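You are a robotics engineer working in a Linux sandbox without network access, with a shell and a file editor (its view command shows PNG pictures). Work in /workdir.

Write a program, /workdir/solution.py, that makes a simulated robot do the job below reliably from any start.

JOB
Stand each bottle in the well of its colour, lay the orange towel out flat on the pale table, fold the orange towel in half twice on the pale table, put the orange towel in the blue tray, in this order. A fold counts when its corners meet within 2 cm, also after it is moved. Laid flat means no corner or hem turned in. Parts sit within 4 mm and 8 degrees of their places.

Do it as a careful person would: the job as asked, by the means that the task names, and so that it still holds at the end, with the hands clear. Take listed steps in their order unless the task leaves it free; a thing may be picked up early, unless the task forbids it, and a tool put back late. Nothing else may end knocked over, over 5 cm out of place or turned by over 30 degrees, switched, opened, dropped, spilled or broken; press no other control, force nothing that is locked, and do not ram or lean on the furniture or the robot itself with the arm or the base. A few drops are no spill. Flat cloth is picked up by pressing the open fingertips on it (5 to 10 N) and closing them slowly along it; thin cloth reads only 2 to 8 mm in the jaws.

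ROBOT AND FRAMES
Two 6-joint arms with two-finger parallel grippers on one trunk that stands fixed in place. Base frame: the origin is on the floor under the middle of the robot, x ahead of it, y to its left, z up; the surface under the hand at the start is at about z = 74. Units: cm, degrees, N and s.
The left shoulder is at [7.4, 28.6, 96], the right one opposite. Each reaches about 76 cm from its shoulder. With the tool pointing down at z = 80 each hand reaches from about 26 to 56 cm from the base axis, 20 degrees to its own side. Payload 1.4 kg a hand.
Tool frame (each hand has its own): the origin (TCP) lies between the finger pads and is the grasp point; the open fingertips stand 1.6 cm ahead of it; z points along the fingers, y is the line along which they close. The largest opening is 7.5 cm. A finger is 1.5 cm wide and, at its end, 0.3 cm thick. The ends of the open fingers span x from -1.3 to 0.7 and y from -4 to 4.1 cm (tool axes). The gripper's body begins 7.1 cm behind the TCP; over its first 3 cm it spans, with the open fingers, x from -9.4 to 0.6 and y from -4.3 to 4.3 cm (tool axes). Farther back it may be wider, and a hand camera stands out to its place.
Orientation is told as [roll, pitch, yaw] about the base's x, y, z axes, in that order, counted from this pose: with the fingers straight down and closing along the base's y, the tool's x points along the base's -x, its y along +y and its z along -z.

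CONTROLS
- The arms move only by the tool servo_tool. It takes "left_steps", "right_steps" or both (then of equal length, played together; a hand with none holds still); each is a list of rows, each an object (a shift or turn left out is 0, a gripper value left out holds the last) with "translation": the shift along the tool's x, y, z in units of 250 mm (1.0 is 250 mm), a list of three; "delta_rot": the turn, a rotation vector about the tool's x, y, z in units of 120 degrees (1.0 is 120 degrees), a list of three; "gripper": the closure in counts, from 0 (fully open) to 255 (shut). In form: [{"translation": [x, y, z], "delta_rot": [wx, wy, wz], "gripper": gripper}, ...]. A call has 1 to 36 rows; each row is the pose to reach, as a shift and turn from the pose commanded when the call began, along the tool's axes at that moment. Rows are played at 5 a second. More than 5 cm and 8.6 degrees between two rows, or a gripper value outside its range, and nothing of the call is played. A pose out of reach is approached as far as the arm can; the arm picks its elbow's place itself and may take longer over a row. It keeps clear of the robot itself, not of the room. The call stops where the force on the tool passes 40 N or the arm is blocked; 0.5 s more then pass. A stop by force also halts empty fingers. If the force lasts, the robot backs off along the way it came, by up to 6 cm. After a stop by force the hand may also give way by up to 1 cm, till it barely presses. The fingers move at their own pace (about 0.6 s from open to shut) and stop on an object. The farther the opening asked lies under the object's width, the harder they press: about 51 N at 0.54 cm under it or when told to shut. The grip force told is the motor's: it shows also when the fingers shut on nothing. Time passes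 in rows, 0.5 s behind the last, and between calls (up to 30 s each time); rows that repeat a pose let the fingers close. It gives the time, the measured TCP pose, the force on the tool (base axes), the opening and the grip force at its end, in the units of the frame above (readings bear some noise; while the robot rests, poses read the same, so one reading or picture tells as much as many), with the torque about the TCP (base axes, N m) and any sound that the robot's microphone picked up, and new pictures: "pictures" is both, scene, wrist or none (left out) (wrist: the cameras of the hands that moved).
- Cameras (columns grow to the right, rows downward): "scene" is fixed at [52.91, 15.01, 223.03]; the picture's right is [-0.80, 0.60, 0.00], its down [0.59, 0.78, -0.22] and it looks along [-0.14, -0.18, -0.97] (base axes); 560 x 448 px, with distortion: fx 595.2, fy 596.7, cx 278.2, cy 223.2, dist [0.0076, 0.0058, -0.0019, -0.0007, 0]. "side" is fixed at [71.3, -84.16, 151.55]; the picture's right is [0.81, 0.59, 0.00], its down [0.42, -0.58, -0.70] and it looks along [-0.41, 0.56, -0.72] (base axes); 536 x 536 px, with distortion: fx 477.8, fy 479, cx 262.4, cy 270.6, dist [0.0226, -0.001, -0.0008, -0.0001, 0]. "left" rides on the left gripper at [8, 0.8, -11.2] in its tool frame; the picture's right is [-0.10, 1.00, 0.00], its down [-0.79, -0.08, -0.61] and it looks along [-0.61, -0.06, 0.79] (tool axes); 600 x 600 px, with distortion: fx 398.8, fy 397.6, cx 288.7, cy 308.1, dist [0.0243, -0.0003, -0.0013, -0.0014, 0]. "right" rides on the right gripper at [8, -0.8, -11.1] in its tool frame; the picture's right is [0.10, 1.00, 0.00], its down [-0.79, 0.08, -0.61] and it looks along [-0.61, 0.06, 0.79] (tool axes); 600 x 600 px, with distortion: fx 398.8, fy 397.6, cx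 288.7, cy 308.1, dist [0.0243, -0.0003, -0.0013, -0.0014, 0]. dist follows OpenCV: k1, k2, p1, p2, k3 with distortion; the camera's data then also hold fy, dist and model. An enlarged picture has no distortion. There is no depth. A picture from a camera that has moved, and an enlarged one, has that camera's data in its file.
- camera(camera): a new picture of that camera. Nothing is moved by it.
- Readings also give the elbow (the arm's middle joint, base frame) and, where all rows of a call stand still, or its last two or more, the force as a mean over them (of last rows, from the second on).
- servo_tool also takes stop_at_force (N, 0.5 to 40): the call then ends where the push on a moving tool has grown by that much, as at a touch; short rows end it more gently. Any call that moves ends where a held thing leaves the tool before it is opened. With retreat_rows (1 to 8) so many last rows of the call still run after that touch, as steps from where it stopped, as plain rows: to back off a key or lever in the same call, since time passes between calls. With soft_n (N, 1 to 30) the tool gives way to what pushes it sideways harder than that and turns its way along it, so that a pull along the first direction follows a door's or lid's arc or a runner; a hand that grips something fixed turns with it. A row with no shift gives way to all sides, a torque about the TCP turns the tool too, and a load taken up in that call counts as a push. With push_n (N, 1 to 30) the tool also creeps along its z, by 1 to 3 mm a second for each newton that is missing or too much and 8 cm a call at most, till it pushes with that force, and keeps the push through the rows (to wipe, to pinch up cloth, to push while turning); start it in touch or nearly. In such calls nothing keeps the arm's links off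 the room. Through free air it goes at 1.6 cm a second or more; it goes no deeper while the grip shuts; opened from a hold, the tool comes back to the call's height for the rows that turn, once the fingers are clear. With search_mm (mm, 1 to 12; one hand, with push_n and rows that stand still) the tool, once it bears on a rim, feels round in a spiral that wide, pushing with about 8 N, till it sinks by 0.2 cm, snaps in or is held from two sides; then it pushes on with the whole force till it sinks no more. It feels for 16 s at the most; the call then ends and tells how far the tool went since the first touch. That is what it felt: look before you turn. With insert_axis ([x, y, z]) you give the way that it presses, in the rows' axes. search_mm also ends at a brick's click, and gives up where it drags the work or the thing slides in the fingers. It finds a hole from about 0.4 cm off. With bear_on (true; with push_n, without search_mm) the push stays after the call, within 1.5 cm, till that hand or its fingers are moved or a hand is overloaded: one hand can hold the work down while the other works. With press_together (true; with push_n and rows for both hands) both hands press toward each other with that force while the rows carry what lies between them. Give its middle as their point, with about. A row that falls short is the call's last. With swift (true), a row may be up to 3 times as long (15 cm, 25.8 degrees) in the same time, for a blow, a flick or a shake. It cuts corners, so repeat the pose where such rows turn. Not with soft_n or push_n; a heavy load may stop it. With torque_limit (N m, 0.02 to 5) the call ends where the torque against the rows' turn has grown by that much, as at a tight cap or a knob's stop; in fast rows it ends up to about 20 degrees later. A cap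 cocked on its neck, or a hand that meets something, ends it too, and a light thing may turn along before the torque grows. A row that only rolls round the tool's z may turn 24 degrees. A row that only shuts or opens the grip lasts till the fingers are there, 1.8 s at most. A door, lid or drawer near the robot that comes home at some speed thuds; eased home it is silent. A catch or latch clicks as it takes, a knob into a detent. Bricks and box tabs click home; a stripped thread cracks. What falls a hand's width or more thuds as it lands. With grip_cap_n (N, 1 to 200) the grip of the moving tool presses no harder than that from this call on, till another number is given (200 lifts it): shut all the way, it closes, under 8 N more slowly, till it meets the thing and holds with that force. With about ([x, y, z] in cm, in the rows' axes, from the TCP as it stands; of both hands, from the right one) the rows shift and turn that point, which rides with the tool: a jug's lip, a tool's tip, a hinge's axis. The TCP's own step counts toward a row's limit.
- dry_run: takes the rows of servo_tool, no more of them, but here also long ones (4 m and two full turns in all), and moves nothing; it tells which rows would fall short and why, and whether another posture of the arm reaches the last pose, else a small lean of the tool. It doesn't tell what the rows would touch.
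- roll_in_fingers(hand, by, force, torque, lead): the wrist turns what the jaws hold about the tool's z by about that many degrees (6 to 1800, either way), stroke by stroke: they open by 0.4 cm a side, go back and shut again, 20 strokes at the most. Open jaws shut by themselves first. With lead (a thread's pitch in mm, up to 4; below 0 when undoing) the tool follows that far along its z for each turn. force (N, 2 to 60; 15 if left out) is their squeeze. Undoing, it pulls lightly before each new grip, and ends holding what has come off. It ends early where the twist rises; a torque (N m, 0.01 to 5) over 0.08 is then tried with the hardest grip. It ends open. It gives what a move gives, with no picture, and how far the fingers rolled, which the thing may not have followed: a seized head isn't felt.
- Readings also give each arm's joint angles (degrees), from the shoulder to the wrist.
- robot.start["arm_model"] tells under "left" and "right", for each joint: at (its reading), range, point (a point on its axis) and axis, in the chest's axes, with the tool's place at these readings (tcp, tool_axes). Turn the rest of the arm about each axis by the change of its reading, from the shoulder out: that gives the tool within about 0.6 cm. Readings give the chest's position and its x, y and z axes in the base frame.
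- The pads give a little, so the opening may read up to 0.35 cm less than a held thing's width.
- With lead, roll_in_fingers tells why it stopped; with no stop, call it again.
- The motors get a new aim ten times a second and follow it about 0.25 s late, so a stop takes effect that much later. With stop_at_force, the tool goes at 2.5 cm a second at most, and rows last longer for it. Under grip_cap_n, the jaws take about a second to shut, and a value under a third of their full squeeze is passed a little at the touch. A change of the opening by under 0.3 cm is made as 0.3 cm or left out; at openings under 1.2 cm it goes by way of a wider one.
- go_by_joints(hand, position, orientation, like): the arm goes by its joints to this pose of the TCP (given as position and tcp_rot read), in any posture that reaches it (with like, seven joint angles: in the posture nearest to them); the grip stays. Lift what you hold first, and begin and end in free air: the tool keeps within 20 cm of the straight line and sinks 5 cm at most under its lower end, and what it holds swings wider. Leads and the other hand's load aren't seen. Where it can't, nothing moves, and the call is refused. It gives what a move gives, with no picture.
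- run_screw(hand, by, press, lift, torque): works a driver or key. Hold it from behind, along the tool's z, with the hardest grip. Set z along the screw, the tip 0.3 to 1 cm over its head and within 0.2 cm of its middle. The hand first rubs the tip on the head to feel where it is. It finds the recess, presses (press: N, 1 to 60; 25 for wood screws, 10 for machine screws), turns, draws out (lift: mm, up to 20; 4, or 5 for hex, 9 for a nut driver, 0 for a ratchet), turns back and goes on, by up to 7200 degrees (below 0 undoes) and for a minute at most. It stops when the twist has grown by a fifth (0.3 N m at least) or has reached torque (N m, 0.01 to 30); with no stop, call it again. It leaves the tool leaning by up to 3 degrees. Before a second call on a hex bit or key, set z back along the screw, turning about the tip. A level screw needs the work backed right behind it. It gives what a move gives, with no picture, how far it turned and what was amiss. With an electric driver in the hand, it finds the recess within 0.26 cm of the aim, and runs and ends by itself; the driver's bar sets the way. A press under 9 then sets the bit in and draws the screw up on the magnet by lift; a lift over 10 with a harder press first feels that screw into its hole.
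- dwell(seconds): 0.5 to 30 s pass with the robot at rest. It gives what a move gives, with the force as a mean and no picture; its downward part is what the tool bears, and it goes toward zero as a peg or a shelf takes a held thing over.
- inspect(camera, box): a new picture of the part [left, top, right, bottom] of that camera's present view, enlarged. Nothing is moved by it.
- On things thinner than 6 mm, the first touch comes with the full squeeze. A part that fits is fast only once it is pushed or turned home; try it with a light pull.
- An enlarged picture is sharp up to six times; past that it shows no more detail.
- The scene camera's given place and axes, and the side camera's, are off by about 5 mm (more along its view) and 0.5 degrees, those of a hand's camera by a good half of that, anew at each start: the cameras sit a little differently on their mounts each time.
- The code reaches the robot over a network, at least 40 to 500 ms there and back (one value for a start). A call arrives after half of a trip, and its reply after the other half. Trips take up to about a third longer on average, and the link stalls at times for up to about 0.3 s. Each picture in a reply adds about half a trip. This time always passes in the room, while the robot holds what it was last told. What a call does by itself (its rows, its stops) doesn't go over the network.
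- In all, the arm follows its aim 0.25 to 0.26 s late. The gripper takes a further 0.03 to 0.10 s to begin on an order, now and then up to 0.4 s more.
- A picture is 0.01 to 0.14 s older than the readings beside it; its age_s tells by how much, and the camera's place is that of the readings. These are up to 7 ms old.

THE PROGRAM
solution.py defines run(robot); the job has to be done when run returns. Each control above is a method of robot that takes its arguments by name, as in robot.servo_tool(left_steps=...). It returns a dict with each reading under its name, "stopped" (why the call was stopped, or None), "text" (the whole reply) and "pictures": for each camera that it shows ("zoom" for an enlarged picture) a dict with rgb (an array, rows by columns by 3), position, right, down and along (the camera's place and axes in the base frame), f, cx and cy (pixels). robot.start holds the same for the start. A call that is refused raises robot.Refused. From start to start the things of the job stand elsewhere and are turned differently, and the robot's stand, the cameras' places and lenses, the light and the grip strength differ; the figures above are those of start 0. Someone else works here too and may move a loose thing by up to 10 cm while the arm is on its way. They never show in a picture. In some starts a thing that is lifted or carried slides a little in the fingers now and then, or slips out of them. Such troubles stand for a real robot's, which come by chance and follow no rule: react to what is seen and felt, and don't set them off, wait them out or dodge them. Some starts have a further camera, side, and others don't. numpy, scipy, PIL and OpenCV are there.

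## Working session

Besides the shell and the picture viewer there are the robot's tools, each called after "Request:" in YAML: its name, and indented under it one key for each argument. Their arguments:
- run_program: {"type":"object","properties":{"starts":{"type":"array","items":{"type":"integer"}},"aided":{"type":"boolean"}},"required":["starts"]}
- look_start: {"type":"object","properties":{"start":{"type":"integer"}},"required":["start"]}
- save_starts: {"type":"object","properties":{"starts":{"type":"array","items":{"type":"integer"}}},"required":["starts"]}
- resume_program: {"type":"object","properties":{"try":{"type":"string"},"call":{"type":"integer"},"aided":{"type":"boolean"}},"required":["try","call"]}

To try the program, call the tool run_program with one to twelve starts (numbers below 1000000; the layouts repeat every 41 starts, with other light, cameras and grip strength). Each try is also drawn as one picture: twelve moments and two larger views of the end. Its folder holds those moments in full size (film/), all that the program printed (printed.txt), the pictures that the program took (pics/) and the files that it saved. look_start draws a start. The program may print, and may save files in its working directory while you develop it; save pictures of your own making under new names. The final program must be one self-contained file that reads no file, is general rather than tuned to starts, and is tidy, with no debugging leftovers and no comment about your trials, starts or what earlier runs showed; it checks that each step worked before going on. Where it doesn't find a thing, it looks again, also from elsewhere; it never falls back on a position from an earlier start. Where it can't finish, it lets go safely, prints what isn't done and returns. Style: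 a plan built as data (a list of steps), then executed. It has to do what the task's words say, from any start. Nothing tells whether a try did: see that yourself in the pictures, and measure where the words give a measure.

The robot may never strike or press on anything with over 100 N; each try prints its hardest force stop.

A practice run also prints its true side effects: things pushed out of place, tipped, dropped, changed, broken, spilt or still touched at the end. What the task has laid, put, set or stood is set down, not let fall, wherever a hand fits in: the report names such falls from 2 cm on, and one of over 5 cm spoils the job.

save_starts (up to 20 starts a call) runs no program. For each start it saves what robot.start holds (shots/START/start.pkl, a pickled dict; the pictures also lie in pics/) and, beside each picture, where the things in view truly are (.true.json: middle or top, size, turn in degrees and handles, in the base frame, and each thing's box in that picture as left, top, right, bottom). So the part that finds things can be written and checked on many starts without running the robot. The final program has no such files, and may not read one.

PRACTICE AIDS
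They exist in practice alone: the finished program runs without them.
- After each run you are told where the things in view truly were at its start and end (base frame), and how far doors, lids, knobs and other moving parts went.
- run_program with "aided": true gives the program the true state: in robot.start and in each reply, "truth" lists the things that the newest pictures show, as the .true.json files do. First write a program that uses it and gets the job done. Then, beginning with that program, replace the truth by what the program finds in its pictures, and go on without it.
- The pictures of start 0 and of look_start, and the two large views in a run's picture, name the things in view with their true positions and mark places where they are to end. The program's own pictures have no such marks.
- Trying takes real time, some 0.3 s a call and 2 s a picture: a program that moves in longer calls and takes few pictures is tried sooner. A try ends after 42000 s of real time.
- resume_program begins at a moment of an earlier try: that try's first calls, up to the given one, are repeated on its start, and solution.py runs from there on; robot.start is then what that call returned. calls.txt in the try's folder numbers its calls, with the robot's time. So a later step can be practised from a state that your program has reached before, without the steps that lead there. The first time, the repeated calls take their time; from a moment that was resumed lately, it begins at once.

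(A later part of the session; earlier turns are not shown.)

View /workdir/viz/a.jpg

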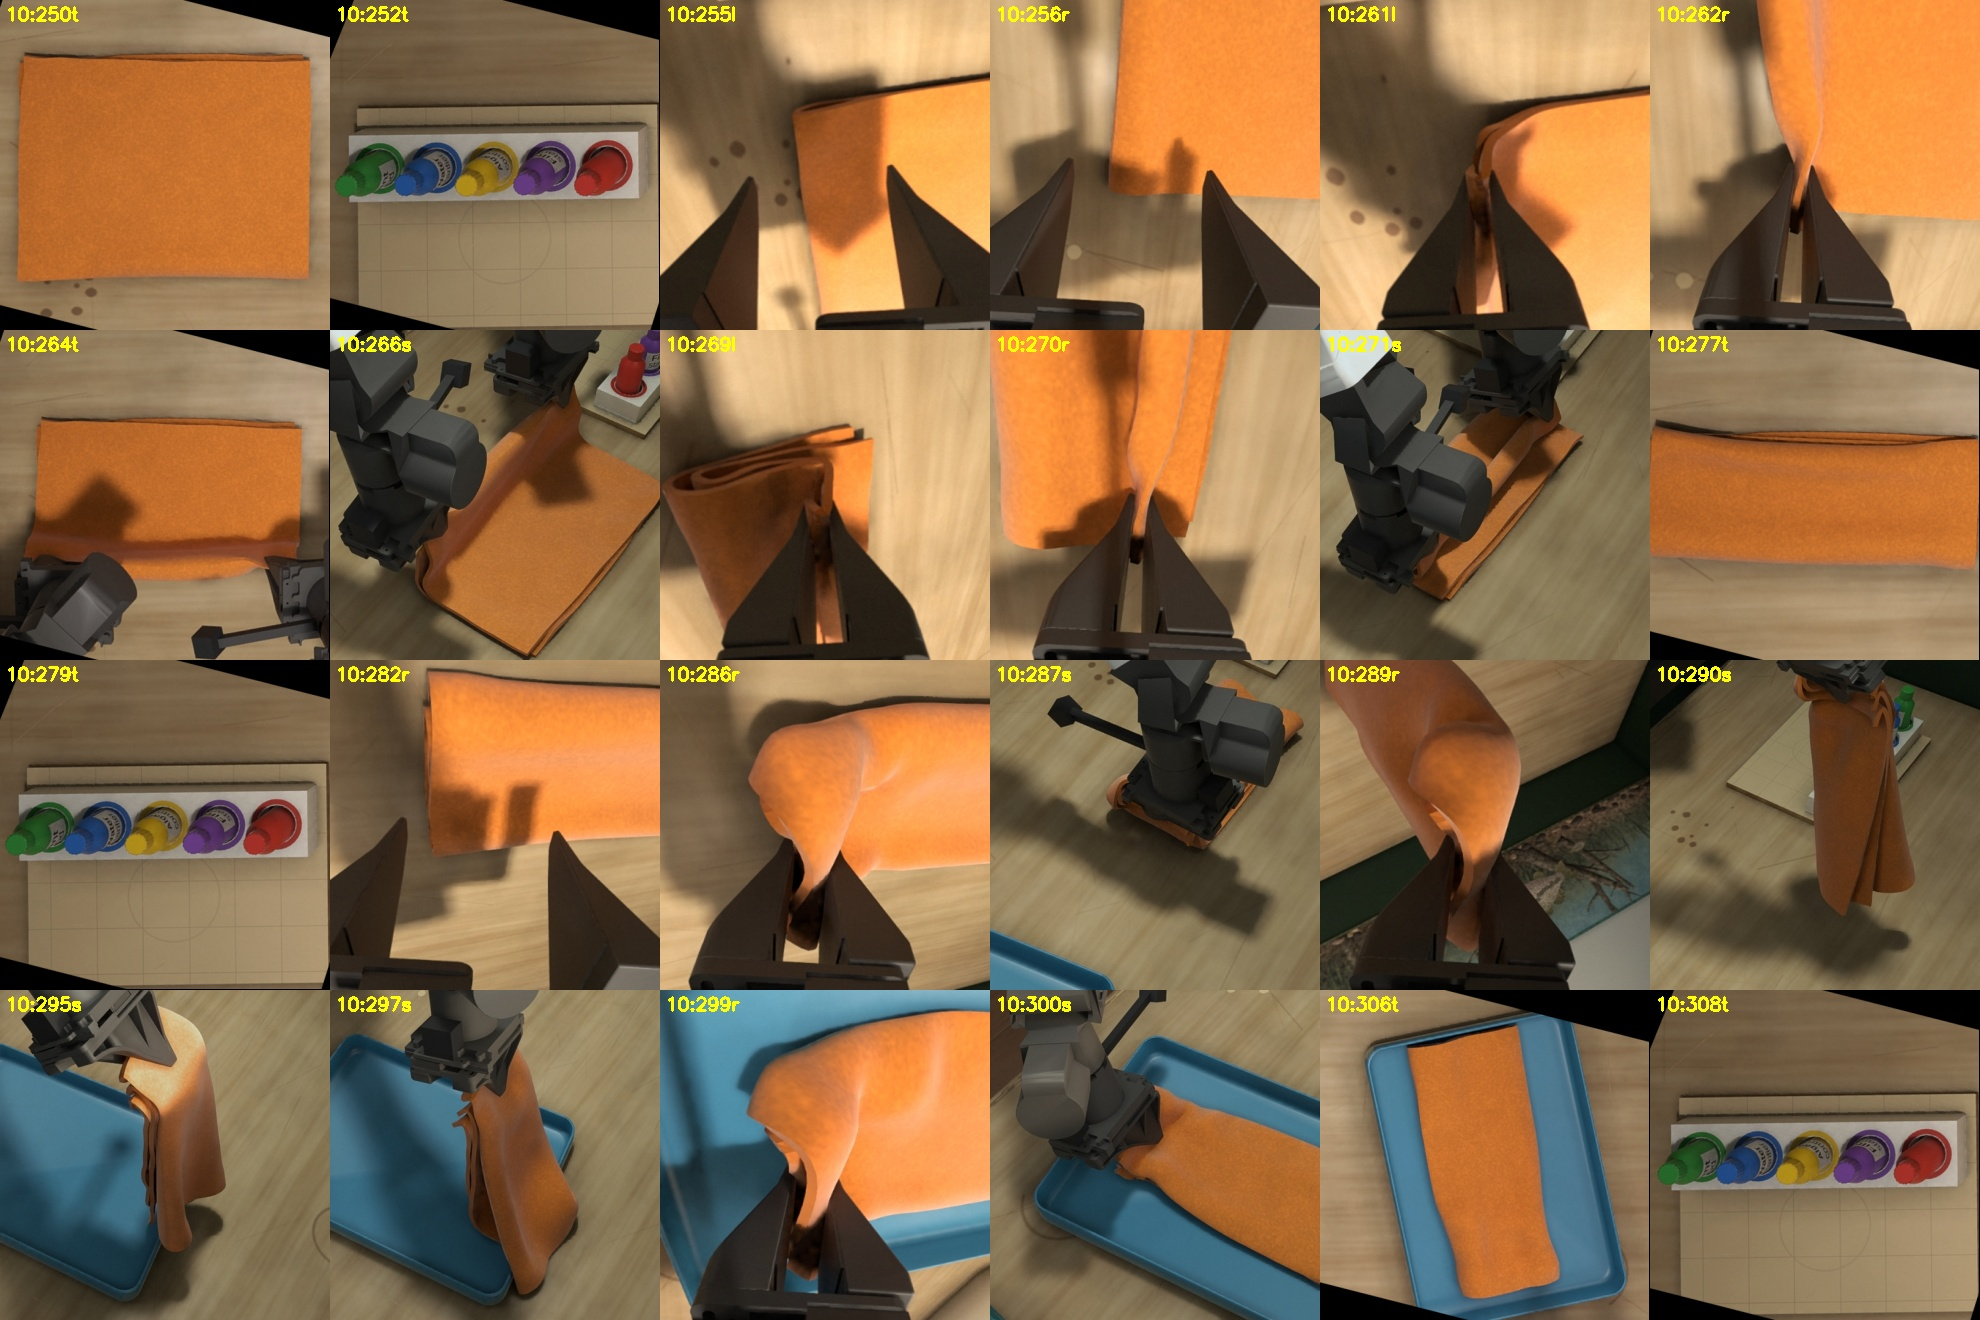

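```bash
cd /workdir && cat dev/v.py | head -30; cat dev/s.py | head -30; python3 - <<'EOF'
import sys;sys.path.insert(0,'/workdir/dev')
from v import views
V=list(views('078_start10'));print(V[-2].truth['orange towel'],V[-2].truth['blue tray'])
EOF
python3 dev/s2.py 6 330 078_start4:299:317 078_start5:327:347 078_start3:289:308 078_start7:323:345 -- side top right
```

```text
#!/usr/bin/env python3
# v.py run cols size first last [name]: views from views.pkl
import sys,glob,cv2
sys.path.insert(0,'/workdir/dev')
from common import *
def views(run):
    import sol
    out=[]
    with open(f'/workdir/runs/{run}/views.pkl','rb') as f:
        while True:
            try: d=pickle.load(f)
            except EOFError: break
            v=sol.View(cv2.imdecode(d['jpg'],1),d['K'],sol.Pose(*d['pose']));v.balance=d['balance'];v.n=d['n'];v.name=d['name'];v.truth=d['truth'];v.tools={h:sol.Pose(*p) for h,p in d['tools'].items()};v.openings=d['openings'];out.append(v)
    return out
if __name__=='__main__':
    a=sys.argv;V=[v for v in views(a[1]) if int(a[4])<=v.n<=int(a[5]) and (len(a)<7 or v.name in a[6:])]
    montage([v.rgb for v in V],int(a[2]),'/workdir/viz/a.jpg',[v.n for v in V],int(a[3]));print(len(V))
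#!/usr/bin/env python3
# s.py run cols size first last [names]: views and side pictures in order; full scene views skipped
import sys,glob,os;sys.path.insert(0,'/workdir/dev');os.chdir('/tmp')
from v import *
import sol
def items(run,a,b,names=()):
    I=[]
    for v in views(run):
        if not a<=v.n<=b or (names and v.name not in names): continue
        if v.name=='scene':
            c=v.point(np.array(v.rgb.shape[1::-1])/2,74);r=sol.norm(c-v.pose.p)*v.rgb.shape[0]/v.K[0,0]/2
            if r>42 and 'full' not in names: continue
            I.append((v.n,v.from_above(v.rgb,sol.Grid.around(c,r,r/250),74.6)[::-1,::-1],'top'))
        elif os.path.exists(f'/workdir/runs/{run}/d{v.n:03d}_low.jpg'): I.append((v.n,cv2.imread(f'/workdir/runs/{run}/d{v.n:03d}_low.jpg')[...,::-1],v.name[0]))
        elif v.pose.R[2,2]>-0.3: I.append((v.n,v.rgb[::-1,::-1],v.name[0]))
        else: I.append((v.n,v.rgb[30:480,75:525],v.name[0]))
    for f in glob.glob(f'/workdir/runs/{run}/d*_side.jpg'):
        n=int(os.path.basename(f)[1:].split('_')[0])
        if a<=n<=b and (not names or 'side' in names): I.append((n,cv2.imread(f)[...,::-1],'side'))
    return sorted(I,key=lambda i:i[0])
if __name__=='__main__':
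    a=sys.argv;I=[(r.split('start')[1]+':%d%s'%(n,k[0]),im) for r in a[1].split(',') for n,im,k in items(r,int(a[4]),int(a[5]),a[6:])]
    montage([i[1] for i in I],int(a[2]),'/workdir/viz/a.jpg',[i[0] for i in I],int(a[3]));print(len(I))
{'name': 'orange towel', 'centre': [44.5, -53.1, 75.6], 'corners': [[29.5, -50.4, 74.7], [31.4, -61.1, 75.8], [60.3, -56.8, 75.5], [58.0, -44.3, 76.5]], 'top_z': 77.7, 'own_corners': [[31.5, -60.9, 75.3], [58.4, -57.1, 74.7], [58.4, -54.2, 74.7], [31.7, -61.1, 74.7]], 'lies_open': 0.28} {'name': 'blue tray', 'centre': [43.9, -53.8, 75.7], 'size': [24.0, 33.0, 3.5], 'yaw': -79.0, 'tilt': 0, 'foot_top_z': [74.0, 77.5]}
32
```

View /workdir/viz/a.jpg

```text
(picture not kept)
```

```bash
cd /workdir && cat > dev/p2.py <<'EOF'
#!/usr/bin/env python3
# p2.py RUNNO: quartered strip: per end (L free, R held), 2nd hem and footprint corner minus bottom hem: (out over hems, out over the end)
import sys,os,glob,pickle,numpy as np
np.set_printoptions(precision=1,suppress=True,linewidth=220,floatmode='fixed',sign=' ')
def states(d):
    last=None
    with open(d+'/views.pkl','rb') as f:
        while True:
            try: v=pickle.load(f)
            except EOFError: break
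            t=v['truth'].get('orange towel')
            if t and v['name']=='scene' and t['top_z']<78.8 and t['lies_open']<0.36:
                if last is None or np.abs(np.array(t['own_corners'])-last).max()>0.35: yield v['n'],t
                last=np.array(t['own_corners'])
def report(d):
    order=None
    for n,t in states(d):
        c,q=np.array(t['own_corners']),np.array(t['corners']);D=np.linalg.norm((c[:,None]-c)[...,:2],axis=-1)
        if np.sort(D[0])[1]>5 or np.sort(D[0])[2]<22: continue
        ends=[np.argsort(D[0])[:2],np.argsort(D[0])[2:]];mid=q.mean(0)[:2];y=(c[ends[0]].mean(0)-c[ends[1]].mean(0))[:2];y/=np.linalg.norm(y);x=np.array([y[1],-y[0]])
        if (c.mean(0)[:2]-mid)@x<0: ends=ends[::-1];x,y=-x,-y
        if order is None: order=[e[np.argsort(c[e,2])] for e in ends]
        Q=np.c_[(q[:,:2]-mid)@x,(q[:,:2]-mid)@y];out='';worst=0
        k=[np.argmax(Q@[a,b]) for a,b in((1,1),(-1,1),(1,-1),(-1,-1))]
        y=(q[k[1]]-q[k[3]])[:2];y/=np.linalg.norm(y);x=np.array([y[1],-y[0]])
        for name,e,s,kk,ks in zip('LR',order,(1,-1),(k[0],k[2]),(k[1],k[3])):
            P=np.vstack([c[e],q[kk]]);R=np.c_[(P-P[0])[:,:2]@x,s*(P-P[0])[:,:2]@y];g=np.linalg.norm(R[:,None]-R,axis=-1).max()
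            out+=' %s %s %s w %.1f gap %.1f |'%(name,R[1],R[2],(q[kk]-q[ks])[:2]@x,g)
        print('  %3d'%n,'tray ' if mid[1]<-30 else 'table',out,'len %.1f %.1f %.1f'%(D[order[0][0],order[1][0]],D[order[0][1],order[1][1]],np.linalg.norm((q[k[0]]-q[k[2]])[:2])),'top %.1f'%(t['top_z']-74))
for d in sorted(sum((glob.glob(f'/workdir/runs/{r}*') for r in sys.argv[1:]),[])):
    print(os.path.basename(d));report(d)
EOF
python3 dev/p2.py 078
```

```text
078_start1
078_start10
  276 table  L [ 0.8 -0.6] [ 0.8 -0.6] w 10.6 gap 1.0 | R [-0.6  0.7] [-0.2  0.6] w 11.0 gap 0.9 | len 29.3 29.4 29.3 top 3.3
  305 tray   L [ 2.8 -0.6] [ 2.9  1.3] w 12.7 gap 3.2 | R [-0.2  0.2] [-0.1  0.3] w 10.9 gap 0.3 | len 27.6 27.2 29.2 top 3.7
078_start11
  304 table  L [ 0.8 -0.1] [ 2.5 -0.9] w 12.6 gap 2.6 | R [ 0.0 -0.4] [ 0.4  0.1] w 11.2 gap 0.6 | len 29.4 28.9 28.7 top 3.4
078_start12
  365 table  L [-0.0 -0.5] [ 0.3 -0.1] w 11.5 gap 0.6 | R [ 0.3 -0.4] [ 1.5 -0.1] w 11.9 gap 1.5 | len 29.5 28.6 29.4 top 3.2
078_start13
  339 table  L [-1.1 -0.1] [ 0.0  0.0] w 11.4 gap 1.1 | R [-0.9 -0.2] [ 1.9 -1.1] w 12.4 gap 3.0 | len 29.5 29.2 28.5 top 3.0
078_start2
  452 table  L [-0.1 -0.3] [ 1.1 -1.1] w 12.2 gap 1.6 | R [-0.6 -0.6] [ 0.0  0.6] w 11.1 gap 1.3 | len 29.4 28.5 29.0 top 3.1
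078_start3
  280 table  L [-0.2  0.4] [-0.2  0.4] w 11.0 gap 0.4 | R [ 0.2 -1.0] [ 0.0  0.0] w 10.7 gap 1.0 | len 29.6 29.0 30.0 top 3.2
  307 tray   L [ 2.9 -0.2] [ 5.1 -0.6] w 14.4 gap 5.1 | R [-0.0  0.2] [ 0.2  0.4] w 10.6 gap 0.4 | len 29.2 29.2 29.2 top 3.8
078_start4
  289 table  L [ 0.8 -0.6] [ 0.8 -0.6] w 11.0 gap 1.1 | R [-0.3 -0.1] [ 0.3  0.1] w 11.2 gap 0.6 | len 29.6 28.9 29.0 top 3.5
  316 tray   L [ 1.9 -0.9] [ 2.9  0.6] w 12.3 gap 3.0 | R [-0.4  0.6] [ 0.1  0.6] w 10.8 gap 0.8 | len 28.3 28.0 29.5 top 4.0
078_start5
  318 table  L [ 0.1 -1.5] [ 0.0  0.0] w 11.1 gap 1.5 | R [-0.0 -0.4] [ 0.5  0.5] w 11.0 gap 1.0 | len 29.0 27.2 29.5 top 3.9
  346 tray   L [ 1.5 -0.7] [ 2.9  0.9] w 12.5 gap 3.0 | R [-0.1 -0.1] [ 0.2  0.8] w 10.7 gap 0.9 | len 27.9 27.0 29.6 top 3.7
  357 tray   L [ 1.5 -0.6] [ 2.9  0.9] w 12.5 gap 3.1 | R [ 0.0 -0.1] [ 0.2  0.9] w 10.6 gap 1.0 | len 27.7 27.0 29.6 top 3.7
078_start6
  391 table  L [ 0.3 -0.3] [ 2.0 -0.6] w 12.4 gap 2.1 | R [ 0.0  0.0] [ 1.8  0.4] w 12.8 gap 1.8 | len 29.5 29.2 29.3 top 2.8
078_start7
  314 table  L [ 0.5 -0.3] [ 1.9 -0.9] w 11.3 gap 2.1 | R [-0.3  0.2] [ 0.3  0.1] w 11.5 gap 0.6 | len 29.4 29.3 28.5 top 3.4
  344 tray   L [ 1.2  0.8] [ 3.1  1.3] w 12.6 gap 3.4 | R [-0.5  0.9] [-0.0  0.5] w 11.1 gap 1.0 | len 27.7 29.3 29.5 top 3.5
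078_start9
  345 table  L [ 0.4 -1.7] [ 0.0  0.0] w 11.3 gap 1.7 | R [-1.3  1.0] [ 0.4  0.8] w 11.7 gap 1.7 | len 29.3 28.7 30.0 top 3.4
```

```bash
cd /workdir
python3 dev/f8.py 078 | cut -c1-220
```

```text
078_start1 ! span13.3 ! span14.0 span44.2
078_start10 ! span25.8 SHAKE1060 DRAW_1338 FLAT@396s
078_start11 ! ! ! span23.6 SHAKE1013 DRAW_1351 FLAT@417s span22.4 SHAKE1021
078_start12 ! span32.6 span24.6 SHAKE960 DRAW_1346 FLAT@618s
078_start13 ! ! ! ! span26.4 SHAKE1066 ! DRAW_1345 FLAT@474s
078_start2 ! span26.6 SHAKE1072 DRAW_1318 span25.5 SHAKE1130 DRAW_1229 SHAKE971 DRAW_1351 FLAT@693s
078_start3 ! ! span26.0 SHAKE1122 DRAW_1331 FLAT@402s
078_start4 span26.9 SHAKE1121 DRAW_1343 FLAT@380s
078_start5 span26.1 SHAKE1071 DRAW_1351 FLAT@486s
078_start6 span26.6 SHAKE1024 DRAW_1274 SHAKE962 DRAW_1337 SHAKE969 DRAW_1332 FLAT@545s
078_start7 ! span26.1 SHAKE1124 DRAW_1338 FLAT@488s
078_start9 ! ! span23.5 SHAKE964 DRAW_1330 FLAT@557s
```

```bash
cd /workdir && for s in 1 12 2; do echo "== $s"; grep -E "STEP|TROUBLE|\] lowest|\] span|LAID|\] tip|TOWEL|BARRED" runs/078_start$s/log.txt | awk '/STEP lay/{f=1} f' | cut -c1-170 | grep -v "inf$"; done
```

```text
== 1
[200 284s] STEP lay the towel out flat 1
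[200 284s] tip right [ 41.03 -20.87  75.4 ] 6 0.0
[209 315s] lowest [ -4.82  -0.68 -50.98] 0.02 [ 0.14 -0.99 -0.07]
[211 318s] lowest [ -4.82  -0.68 -50.67] 0.31 [ 0.84 -0.53 -0.08]
[216 330s] TROUBLE stopped in row 6 (left hand): the held thing left the tool; the commanded pose is now the measured one 
[225 354s] TOWEL area 424.79 at [ 47.93 -28.45] 3.63 sides [34.08  3.45 33.39 20.94] ragged 4.01 flaws [23.9, 5.5, 9.5, 28.1, 3.4, 4.2, 6.1]
[227 354s] STEP lay the towel out flat 2
[227 354s] tip left [ 40.81 -13.26  75.4 ] -69 1.21
[235 382s] lowest [  1.07  -0.41 -45.94] 0.0 [0.36 0.93 0.11]
[237 385s] lowest [ -0.79  -5.36 -46.27] 0.24 [ 0.98  0.21 -0.01]
[250 422s] tip right [ 35.88 -11.17  75.4 ] 60 2.32
[258 438s] span 17 13.32
[263 453s] lowest [  1.15  -0.45 -45.7 ] 0.0 [0.36 0.92 0.12]
[265 457s] lowest [  0.8   -1.11 -46.36] 0.57 [ 0.93  0.35 -0.04]
[278 496s] TROUBLE no tip of the towel is in reach 
[285 506s] TOWEL area 522.72 at [ 43.66 -13.77] -42.81 sides [ 9.34 43.11 14.48 36.51] ragged 3.93 flaws [15.1, 0.7, 26.6, 1.1, 3.8, 1.5]
[287 506s] STEP lay the towel out flat 3
[287 506s] tip right [ 53.73 -30.    75.4 ] 104 2.16
[296 539s] lowest [  0.63   0.22 -45.25] 0.0 [ 0.32 -0.94  0.13]
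[298 543s] lowest [  0.2    1.55 -45.22] 0.21 [ 0.94 -0.34  0.01]
[311 579s] tip left [ 34.77 -16.68  75.4 ] -32 4.66
[319 597s] span 17 13.98
[324 614s] lowest [  1.63   0.97 -45.34] 0.01 [ 0.51 -0.85  0.13]
[326 617s] lowest [  1.56   1.12 -45.28] 0.09 [ 0.93 -0.37  0.01]
[339 653s] tip left [45.81 -1.94 75.4 ] -8 4.12
[346 675s] span 25.71 44.22
== 12
[207 328s] STEP lay the towel out flat 1
[207 328s] tip right [ 36.87 -27.09  75.4 ] 87 0.15
[218 363s] lowest [  0.36   0.75 -43.09] 0.0 [ 0.29 -0.96  0.02]
[220 367s] lowest [ -1.88   8.3  -43.16] 0.09 [ 0.99 -0.11  0.02]
[233 400s] tip left [ 48.76 -11.27  75.4 ] -150 4.37
[242 423s] lowest [ -7.5    1.63 -51.87] 0.03 [ 0.21  0.97 -0.11]
[244 427s] lowest [ -7.37   2.35 -51.82] 0.14 [ 0.91  0.39 -0.1 ]
[257 463s] tip right [ 42.73 -23.32  75.4 ] 60 0.0
[264 482s] span 20.88 32.62
[268 494s] lowest [  0.23  -0.12 -51.24] 0.0 [ 0.45  0.89 -0.08]
[270 497s] lowest [  2.58   4.6  -51.67] 0.03 [ 0.87  0.48 -0.09]
[283 534s] tip right [ 31.94 -17.75  75.4 ] 32 0.65
[290 552s] span 17 24.57
[296 567s] LAID shake_out
[299 572s] TOWEL area 960.63 at [ 47.62 -13.13] -10.85 sides [29.13 33.21 28.58 31.75] ragged 2.5 flaws [0.1, 21.8, 12.0, 1.0, 9.7, 0.1]
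[301 572s] STEP lay the towel out flat 2
[316 615s] LAID draw_out
[319 618s] TOWEL area 1346.18 at [ 47.13 -16.84] -8.57 sides [28.67 44.79 29.3  44.81] ragged 0.85 flaws [1.4, 0.4, 0.3, 1.0]
[321 618s] STEP fold the towel in half 1
[339 662s] TOWEL area 673.65 at [ 45.57 -17.18] -8.95 sides [29.54 22.32 29.13 22.37] ragged 0.38 flaws [0.5, 0.7, 0.2, 0.3]
[341 662s] STEP fold the towel in half again 1
[366 703s] TOWEL area 338.89 at [ 51.06 -17.98] -7.05 sides [29.38 11.63 29.32 11.2 ] ragged 0.34 flaws [0.5, 0.7, 0.1, 0.4]
[368 703s] STEP lay the towel out flat 3
== 2
[245 324s] STEP lay the towel out flat 1
[245 324s] tip right [ 29.41 -28.04  75.4 ] 1 0.2
[254 353s] lowest [ -1.2   -0.57 -52.43] 0.0 [ 0.43 -0.9  -0.12]
[256 356s] lowest [ -0.6   -1.79 -52.5 ] 0.1 [-0.17 -0.98 -0.  ]
[269 395s] tip left [35.82 -5.41 75.4 ] -61 0.0
[276 411s] span 18.97 26.61
[282 425s] LAID shake_out
[285 429s] TOWEL area 1072.99 at [ 46.66 -16.8 ] -7.82 sides [29.43 35.98 29.34 35.58] ragged 0.8 flaws [0.0, 0.6, 0.5, 1.0]
[287 429s] STEP lay the towel out flat 2
[302 469s] LAID draw_out
[305 473s] TOWEL area 1318.35 at [ 45.3  -16.81] -8.17 sides [28.67 42.76 29.12 44.43] ragged 1.43 flaws [13.0, 0.4, 0.5, 1.5]
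[307 473s] STEP lay the towel out flat 3
[307 473s] tip left [28.28 -2.97 75.4 ] -47 0.48
[315 497s] lowest [ -5.39   1.6  -52.1 ] 0.02 [ 0.28  0.95 -0.1 ]
[317 500s] lowest [ -5.8    0.24 -51.72] 0.24 [ 0.96  0.26 -0.09]
[329 530s] tip right [ 34.8  -23.11  75.4 ] 47 0.0
[336 546s] span 18.15 25.53
[343 562s] LAID shake_out
[346 566s] TOWEL area 1130.44 at [ 47.94 -17.46] -5.8 sides [29.19 37.78 29.84 37.56] ragged 0.45 flaws [0.2, 0.1, 0.1, 0.2]
[348 566s] STEP lay the towel out flat 4
[363 605s] LAID draw_out
[366 609s] TOWEL area 1229.51 at [ 46.07 -18.67] -12.02 sides [29.06 42.48 29.73 41.09] ragged 0.47 flaws [1.2, 4.0, 0.2, 0.4]
[368 609s] STEP lay the towel out flat 5
[383 645s] LAID shake_out
[386 649s] TOWEL area 971.95 at [ 48.92 -19.38] -4.99 sides [29.45 31.5  29.73 32.58] ragged 0.57 flaws [0.4, 2.0, 1.8, 0.3]
[388 649s] STEP lay the towel out flat 6
[403 689s] LAID draw_out
[406 693s] TOWEL area 1351.82 at [ 47.78 -15.  ] -4.68 sides [28.59 44.44 29.05 45.09] ragged 0.8 flaws [0.9, 1.7, 0.6, 1.3]
[408 693s] STEP fold the towel in half 1
[426 731s] TOWEL area 673.24 at [ 46.45 -14.54] -4.35 sides [29.71 22.32 29.03 22.13] ragged 0.67 flaws [1.3, 0.8, 0.5, 0.2]
[428 731s] STEP fold the towel in half again 1
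[453 762s] TOWEL area 346.96 at [ 52.18 -15.56] -5.22 sides [30.02 10.86 29.   12.05] ragged 1.02 flaws [2.5, 0.7, 4.9, 0.7]
[455 762s] STEP lay the towel out flat 7
```

```bash
cd /workdir && cat > /tmp/e.py <<'EOF'
import sys,re; sys.path.insert(0,'/workdir/dev'); from ed import *
sub('p8_towel','''        diagonal = hand_span(rig) > 43.5
        tip_over(rig, room, lane, yaws, high)
        if diagonal:
            yaws[low] = exchange_corner(rig, room, lane, yaws, low)
            span = stretch(rig, room, lane, yaws)
            if 20.5 < span < 31.5:
                return yaws, span
        else:
            high, yaw = trail_corner(rig, room, lane, low)
''','''        length = hand_span(rig)
        dbg("LENGTH", length)  #dbg
        tip_over(rig, room, lane, yaws, high)
        if length < ROUGH_DIAGONAL:
            high, yaw = trail_corner(rig, room, lane, low)
            continue
        yaws[low] = exchange_corner(rig, room, lane, yaws, low)
        span = stretch(rig, room, lane, yaws)
        if 20.5 < span < 31.5:
            return yaws, span
        if length < TRUE_DIAGONAL:
            high, yaw = low, yaws[low]
''')
sub('p8_towel','''HANG_HEIGHT = 67.0
''','''HANG_HEIGHT = 67.0
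# How long the towel hangs from a hand that holds it near a corner, and right at one.
ROUGH_DIAGONAL, TRUE_DIAGONAL = 43.5, 47.5
''')
sub('p8_towel','(-0.3, -0.3), 0.0, 0.3)','(0.5, 0.4), 0.2, 0.3)')
EOF
python3 /tmp/e.py
cat > src/cyc.py <<'EOF'
CAP=340
def all_seated(room): return True
def corners_meet(room): return True
D0=dict(end='near',aside=0,splay=0,depth=5.6,tilt=15,opening=7.4,pitch=20,untwist=0,flip=False,drag=2.0,dabs=())
CYC={
 'mid':{}, 'hem':dict(aside=3.4), 'hemJ':dict(aside=3.4,depth=4.2,opening=6.6), 'diag':dict(aside=2.2,depth=4.0,splay=40),
 'diagU':dict(aside=2.2,depth=4.0,splay=40,untwist=25), 'side':dict(aside=0.9,depth=2.8,splay=70,untwist=40),
 'N':dict(end='far',pitch=-50), 'Nhem':dict(end='far',pitch=-50,aside=3.4), 'Ndiag':dict(end='far',pitch=-50,aside=2.2,depth=4.0,splay=40),
 'midJ':dict(depth=4.2,opening=6.6), 'hem35':dict(aside=3.4,tilt=35,depth=4.0,opening=7.0), 'hem0':dict(aside=3.4,pitch=-15),
 'flip':dict(end='far',pitch=-50,flip=True,aside=2.5,depth=4.4,opening=6.8,dabs=(2.2,3.3)), 'spine':dict(aside=-3.0),
}
def cycle(rig,room,name,line):
    P={**D0,**CYC[name]};hand,obstacles='right',room.obstacles();sheet=fit_sheet(room.towel)
    ends=[edge_between(sheet.corners[k],sheet.corners[(k+1)%4]) for k in np.argsort(sheet.sides)[:2]]
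    end=(min if P['end']=='near' else max)(ends,key=lambda e:e.p[0]+e.p[1]*0.8)
    side=np.sign((np.array(truth('orange towel')['own_corners']).mean(0)-np.array(truth('orange towel')['centre']))@end.R[:,1])
    pinch=Pinch(placed(end,[P['depth'],side*P['aside'],3.3*LAYER]),bearing(end.R[:,0])-side*P['splay'],P['opening'],P['tilt'])
    if P['end']=='far': line=Pose(line.p,line.R@turn('z',180))
    tilt_here=P['tilt']
    if P['end']=='far': pinch=pinch._replace(tilt=8)
    cost,poses=plan_pinches(rig,{hand:pinch},obstacles,2,{hand:joined(Pose(placed(line,[-8,0,8]),line.R),inverted(end))});pose=poses[hand]
    dbg('CYCLE',name,cost,side,yaw_of(pose.R),pose.R[:,2])
    if np.isinf(cost): raise Trouble('out of reach')
    hover(rig,poses,obstacles,pinch.opening);pinch_cloth(rig,{hand:pinch},poses)
    dbg('layers',rig.arms[hand].opening,local(end,rig.arms[hand].tip));dbg_hold(rig)
    d=P['depth'];H=np.hypot(29.3-d,P['aside'])+1.3
    def along(L,places):
        return [({hand:Pose(placed(L,[a,side*P['aside']*(1-0.6*k),h]),L.R@turn('y',-P['pitch']*k)@turn('z',side*P['untwist']*k)@end.R.T@pose.R)},8) for a,h,k in places]
    far=P['end']=='far';go=9 if far else 14
    carry(rig,along(end,[(d+2,11,0.5),(d+go*.55,21,0.9),(d+go,H+7,1)]),obstacles,speed=10)
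    if P['flip']:
        T=-15.5;last=14.7-d
        carry(rig,along(line,[(T,H+5,1)]),obstacles,speed=10,rest=4);dbg_side(rig,18)
        carry(rig,along(line,[(T+.5,H+1.5,1),(T+6,H-3,1)]),obstacles,speed=5)
        carry(rig,along(line,[(last-7.5,14,0.9),(last-2.8,5.5,0.7),(last-1.5,3.6,0.6),(last,3.4,0.6)]),obstacles,speed=6);dbg_hold(rig,True)
        let_go(rig,{hand:line.R[:,0]},obstacles,P['dabs'])
    else:
        last=d-14.7;T=14.7+(0 if far else P['drag']);last-=P['drag']*far
        carry(rig,along(line,[(T,H+5,1)]),obstacles,speed=10,rest=4);dbg_side(rig,18)
        carry(rig,along(line,[(T-.5,H+2,1),(T-8,H-3,0.9)]),obstacles,speed=5)
        carry(rig,along(line,[(last+7.5,14,0.5),(last+2.8,5,0.1),(last+1.5,2.8,0),(last,2.6,0)]),obstacles,speed=6);dbg_side(rig,18)
        let_go(rig,{hand:-line.R@heading(-side*P['splay'])},obstacles,P['dabs'])
    survey_towel(rig,room)
def put_in_tray(rig,room):
    global PICS
    PICS=True;lane=plan_lane(room.obstacles())[1];line=frame([37.5,np.clip(lane.p[1]+15*lane.R[1,0],-20,-9),TABLE_Z],bearing(lane.R[:,0]))
    for name in TUNE['order']:
        if _S['t']>560: break
        try: cycle(rig,room,name,line)
        except Trouble as e:
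            dbg('TROUBLE',e);recover_towel(rig,room)
        if area_within(room.towel.points)>480 or fit_sheet(room.towel).sides.max()<26: break
    raise Capped
EOF
cat > /tmp/t.py <<'EOF'
import sys,os;sys.argv=['x'];src=open('/workdir/dev/w1.py').read();exec(src[:src.index('for s in map')])
import sol
for s in (1,10,3,6,7):
    room=true_room(s);room.bottles={c:room.over_well(c,-WELL_DEPTH) for c in COLOURS};F=Fake(s);rig=Rig(F);F.hold=1
    room.tray=frame(room.tray.p,(bearing(room.tray.R[:,0])+90)%180-90);gap,lane=plan_lane(room.obstacles());line=frame([37.5,np.clip(lane.p[1]+15*lane.R[1,0],-20,-9),TABLE_Z],bearing(lane.R[:,0]))
    sol.dbg_side=sol.dbg_hold=lambda *a:0
    for name in sol.CYC:
        out=[];room.layers=4;sol.survey_towel(rig,room);room.towel=sheet(line,29.4,11.3);sol._S['truth']['orange towel']=dict(own_corners=[line.p+[0,-5,0]],centre=line.p)
        try: sol.cycle(rig,room,name,line)
        except Trouble as e: out.append(str(e))
        if out: print(s,name,[(o[1].tolist(),o[2]) if o[0]=='carry' else o for o in out])
EOF
python3 dev/build.py cyc && python3 /tmp/t.py 2>&1 | grep -v '!!' | cut -c1-250
```

```text
2736 lines
Traceback (most recent call last):
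  File "/tmp/t.py", line 7, in <module>
    for name in sol.CYC:
                ^^^^^^^
AttributeError: module 'sol' has no attribute 'CYC'
```

```bash
cd /workdir && cat dev/build.py; sed -i "s/^import sol$/import sol;exec(open('\/workdir\/src\/cyc.py').read(),sol.__dict__)/" /tmp/t.py; python3 /tmp/t.py 2>&1 | grep -v '!!' | cut -c1-250
```

```text
import sys,glob,re
src=''.join(open(f).read() for f in sorted(glob.glob('/workdir/src/p[0-9]*.py')))
if sys.argv[1:]==['final']:
    src=''.join(l for l in src.splitlines(True) if not l.rstrip().endswith('#dbg')).rstrip()+'\n'
else:
    open('/workdir/dev/sol.py','w').write(src+'\nimport sys\ndef dbg(*a):\n    if VERBOSE: print(*a)\nVERBOSE=False\ndef dbg_img(*a): pass\ndef dbg_view(*a): pass\ndef dbg_move(*a): pass\nPICS=False\n_true_towel=tuple\ndbg_lowest=dbg_cap=dbg_hold=dbg_side=dbg_towel=dbg_move\ndef truth(n): return None\ndef save_cal(r): pass\nnp.set_printoptions(precision=2,suppress=True,linewidth=200)\n')
    src+=open('/workdir/src/dbg.py').read()
    for t in sys.argv[1:]: src+=open(f'/workdir/src/{t}.py').read()
compile(src,'solution.py','exec')
open('/workdir/solution.py','w').write(src);print(len(src.splitlines()),'lines')
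Traceback (most recent call last):
  File "/tmp/t.py", line 8, in <module>
    out=[];room.layers=4;sol.survey_towel(rig,room);room.towel=sheet(line,29.4,11.3);sol._S['truth']['orange towel']=dict(own_corners=[line.p+[0,-5,0]],centre=line.p)
                                                                                     ^^^^^^
AttributeError: module 'sol' has no attribute '_S'
```

```bash
cd /workdir && sed -i "s/sol._S\['truth'\]\['orange towel'\]=dict(\(.*\))$/sol.truth=lambda n:dict(\1)/" /tmp/t.py; python3 /tmp/t.py 2>&1 | grep -v '!!' | cut -c1-250
```

```text
1 mid ['out of reach']
1 hem ['out of reach']
1 hemJ ['out of reach']
1 midJ ['out of reach']
1 hem35 ['out of reach']
1 hem0 ['out of reach']
1 spine ['out of reach']
10 mid ['out of reach']
10 hem ['out of reach']
10 hemJ ['out of reach']
10 midJ ['out of reach']
10 hem35 ['out of reach']
10 hem0 ['out of reach']
10 spine ['out of reach']
3 mid ['out of reach']
3 hem ['out of reach']
3 hemJ ['out of reach']
3 midJ ['out of reach']
3 hem35 ['out of reach']
3 hem0 ['out of reach']
6 hem ['out of reach']
6 hemJ ['out of reach']
6 midJ ['out of reach']
6 hem35 ['out of reach']
6 hem0 ['out of reach']
7 mid ['out of reach']
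7 hem ['out of reach']
7 hemJ ['out of reach']
7 midJ ['out of reach']
7 hem35 ['out of reach']
7 hem0 ['out of reach']
7 spine ['out of reach']
```

```bash
cd /workdir && sed -i "s/frame(\[37.5,/frame([41.5,/" /tmp/t.py src/cyc.py; python3 /tmp/t.py 2>&1 | grep -v '!!' | cut -c1-250
```

```text
1 N ['out of reach']
1 Nhem ['out of reach']
1 hem35 ['out of reach']
1 hem0 [([58.0, -16.0, 104.0], 17.6), ([58.0, -16.0, 101.0], 14.1)]
1 flip ['out of reach']
10 N ['out of reach']
10 Nhem ['out of reach']
10 hem35 ['out of reach']
10 hem0 [([58.0, -11.0, 104.0], 17.6), ([58.0, -11.0, 101.0], 14.1)]
10 flip ['out of reach']
3 Nhem ['out of reach']
3 hem35 ['out of reach']
3 hem0 [([58.0, -20.0, 104.0], 15.4), ([58.0, -20.0, 101.0], 14.1)]
3 flip ['out of reach']
6 hem35 ['out of reach']
6 hem0 [([46.0, -11.0, 106.0], 14.1), ([58.0, -13.0, 104.0], 19.6), ([57.0, -13.0, 101.0], 17.6)]
7 N ['out of reach']
7 Nhem ['out of reach']
7 hem35 ['out of reach']
7 hem0 [([46.0, -12.0, 106.0], 13.3), ([58.0, -12.0, 104.0], 18.4), ([58.0, -12.0, 101.0], 16.5)]
7 flip ['out of reach']
```

```bash
cd /workdir && python3 - <<'EOF'
s=open('src/cyc.py').read()
s=s.replace('''PICS=True;lane=plan_lane(room.obstacles())[1];line=frame([41.5,np.clip(lane.p[1]+15*lane.R[1,0],-20,-9),TABLE_Z],bearing(lane.R[:,0]))
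    for name in TUNE['order']:
''','''PICS=True;lane=plan_lane(room.obstacles())[1]
    for name,nxt in zip(TUNE['order'],TUNE['order'][1:]+['mid']):
        line=frame([36.5 if CYC[nxt].get('end') else 45 if nxt=='hem35' else 41.5,np.clip(lane.p[1]+15*lane.R[1,0],-20,-9),TABLE_Z],bearing(lane.R[:,0]))
''')
open('src/cyc.py','w').write(s)
EOF
python3 dev/mkvar.py '[([s],dict(order=o.split())) for s,o in zip([1,11,12,13,3,5,6,7,9,10,2,4],["hem Nhem hemJ diag N midJ side flip","hemJ N diagU hem35 hem Ndiag mid flip","diag Ndiag hem hemJ side spine flip","hem35 hem N diagU hemJ flip","diagU hemJ Nhem side hem35 midJ diag flip","hem diag Nhem hemJ flip","side hem N hemJ diag flip","midJ Nhem hem diagU hem35 flip","hemJ diag Ndiag side hem flip","diag hem flip","hem hemJ flip","diagU N hem flip"])]' && python3 dev/build.py cyc var
```

```text
12
2744 lines
```

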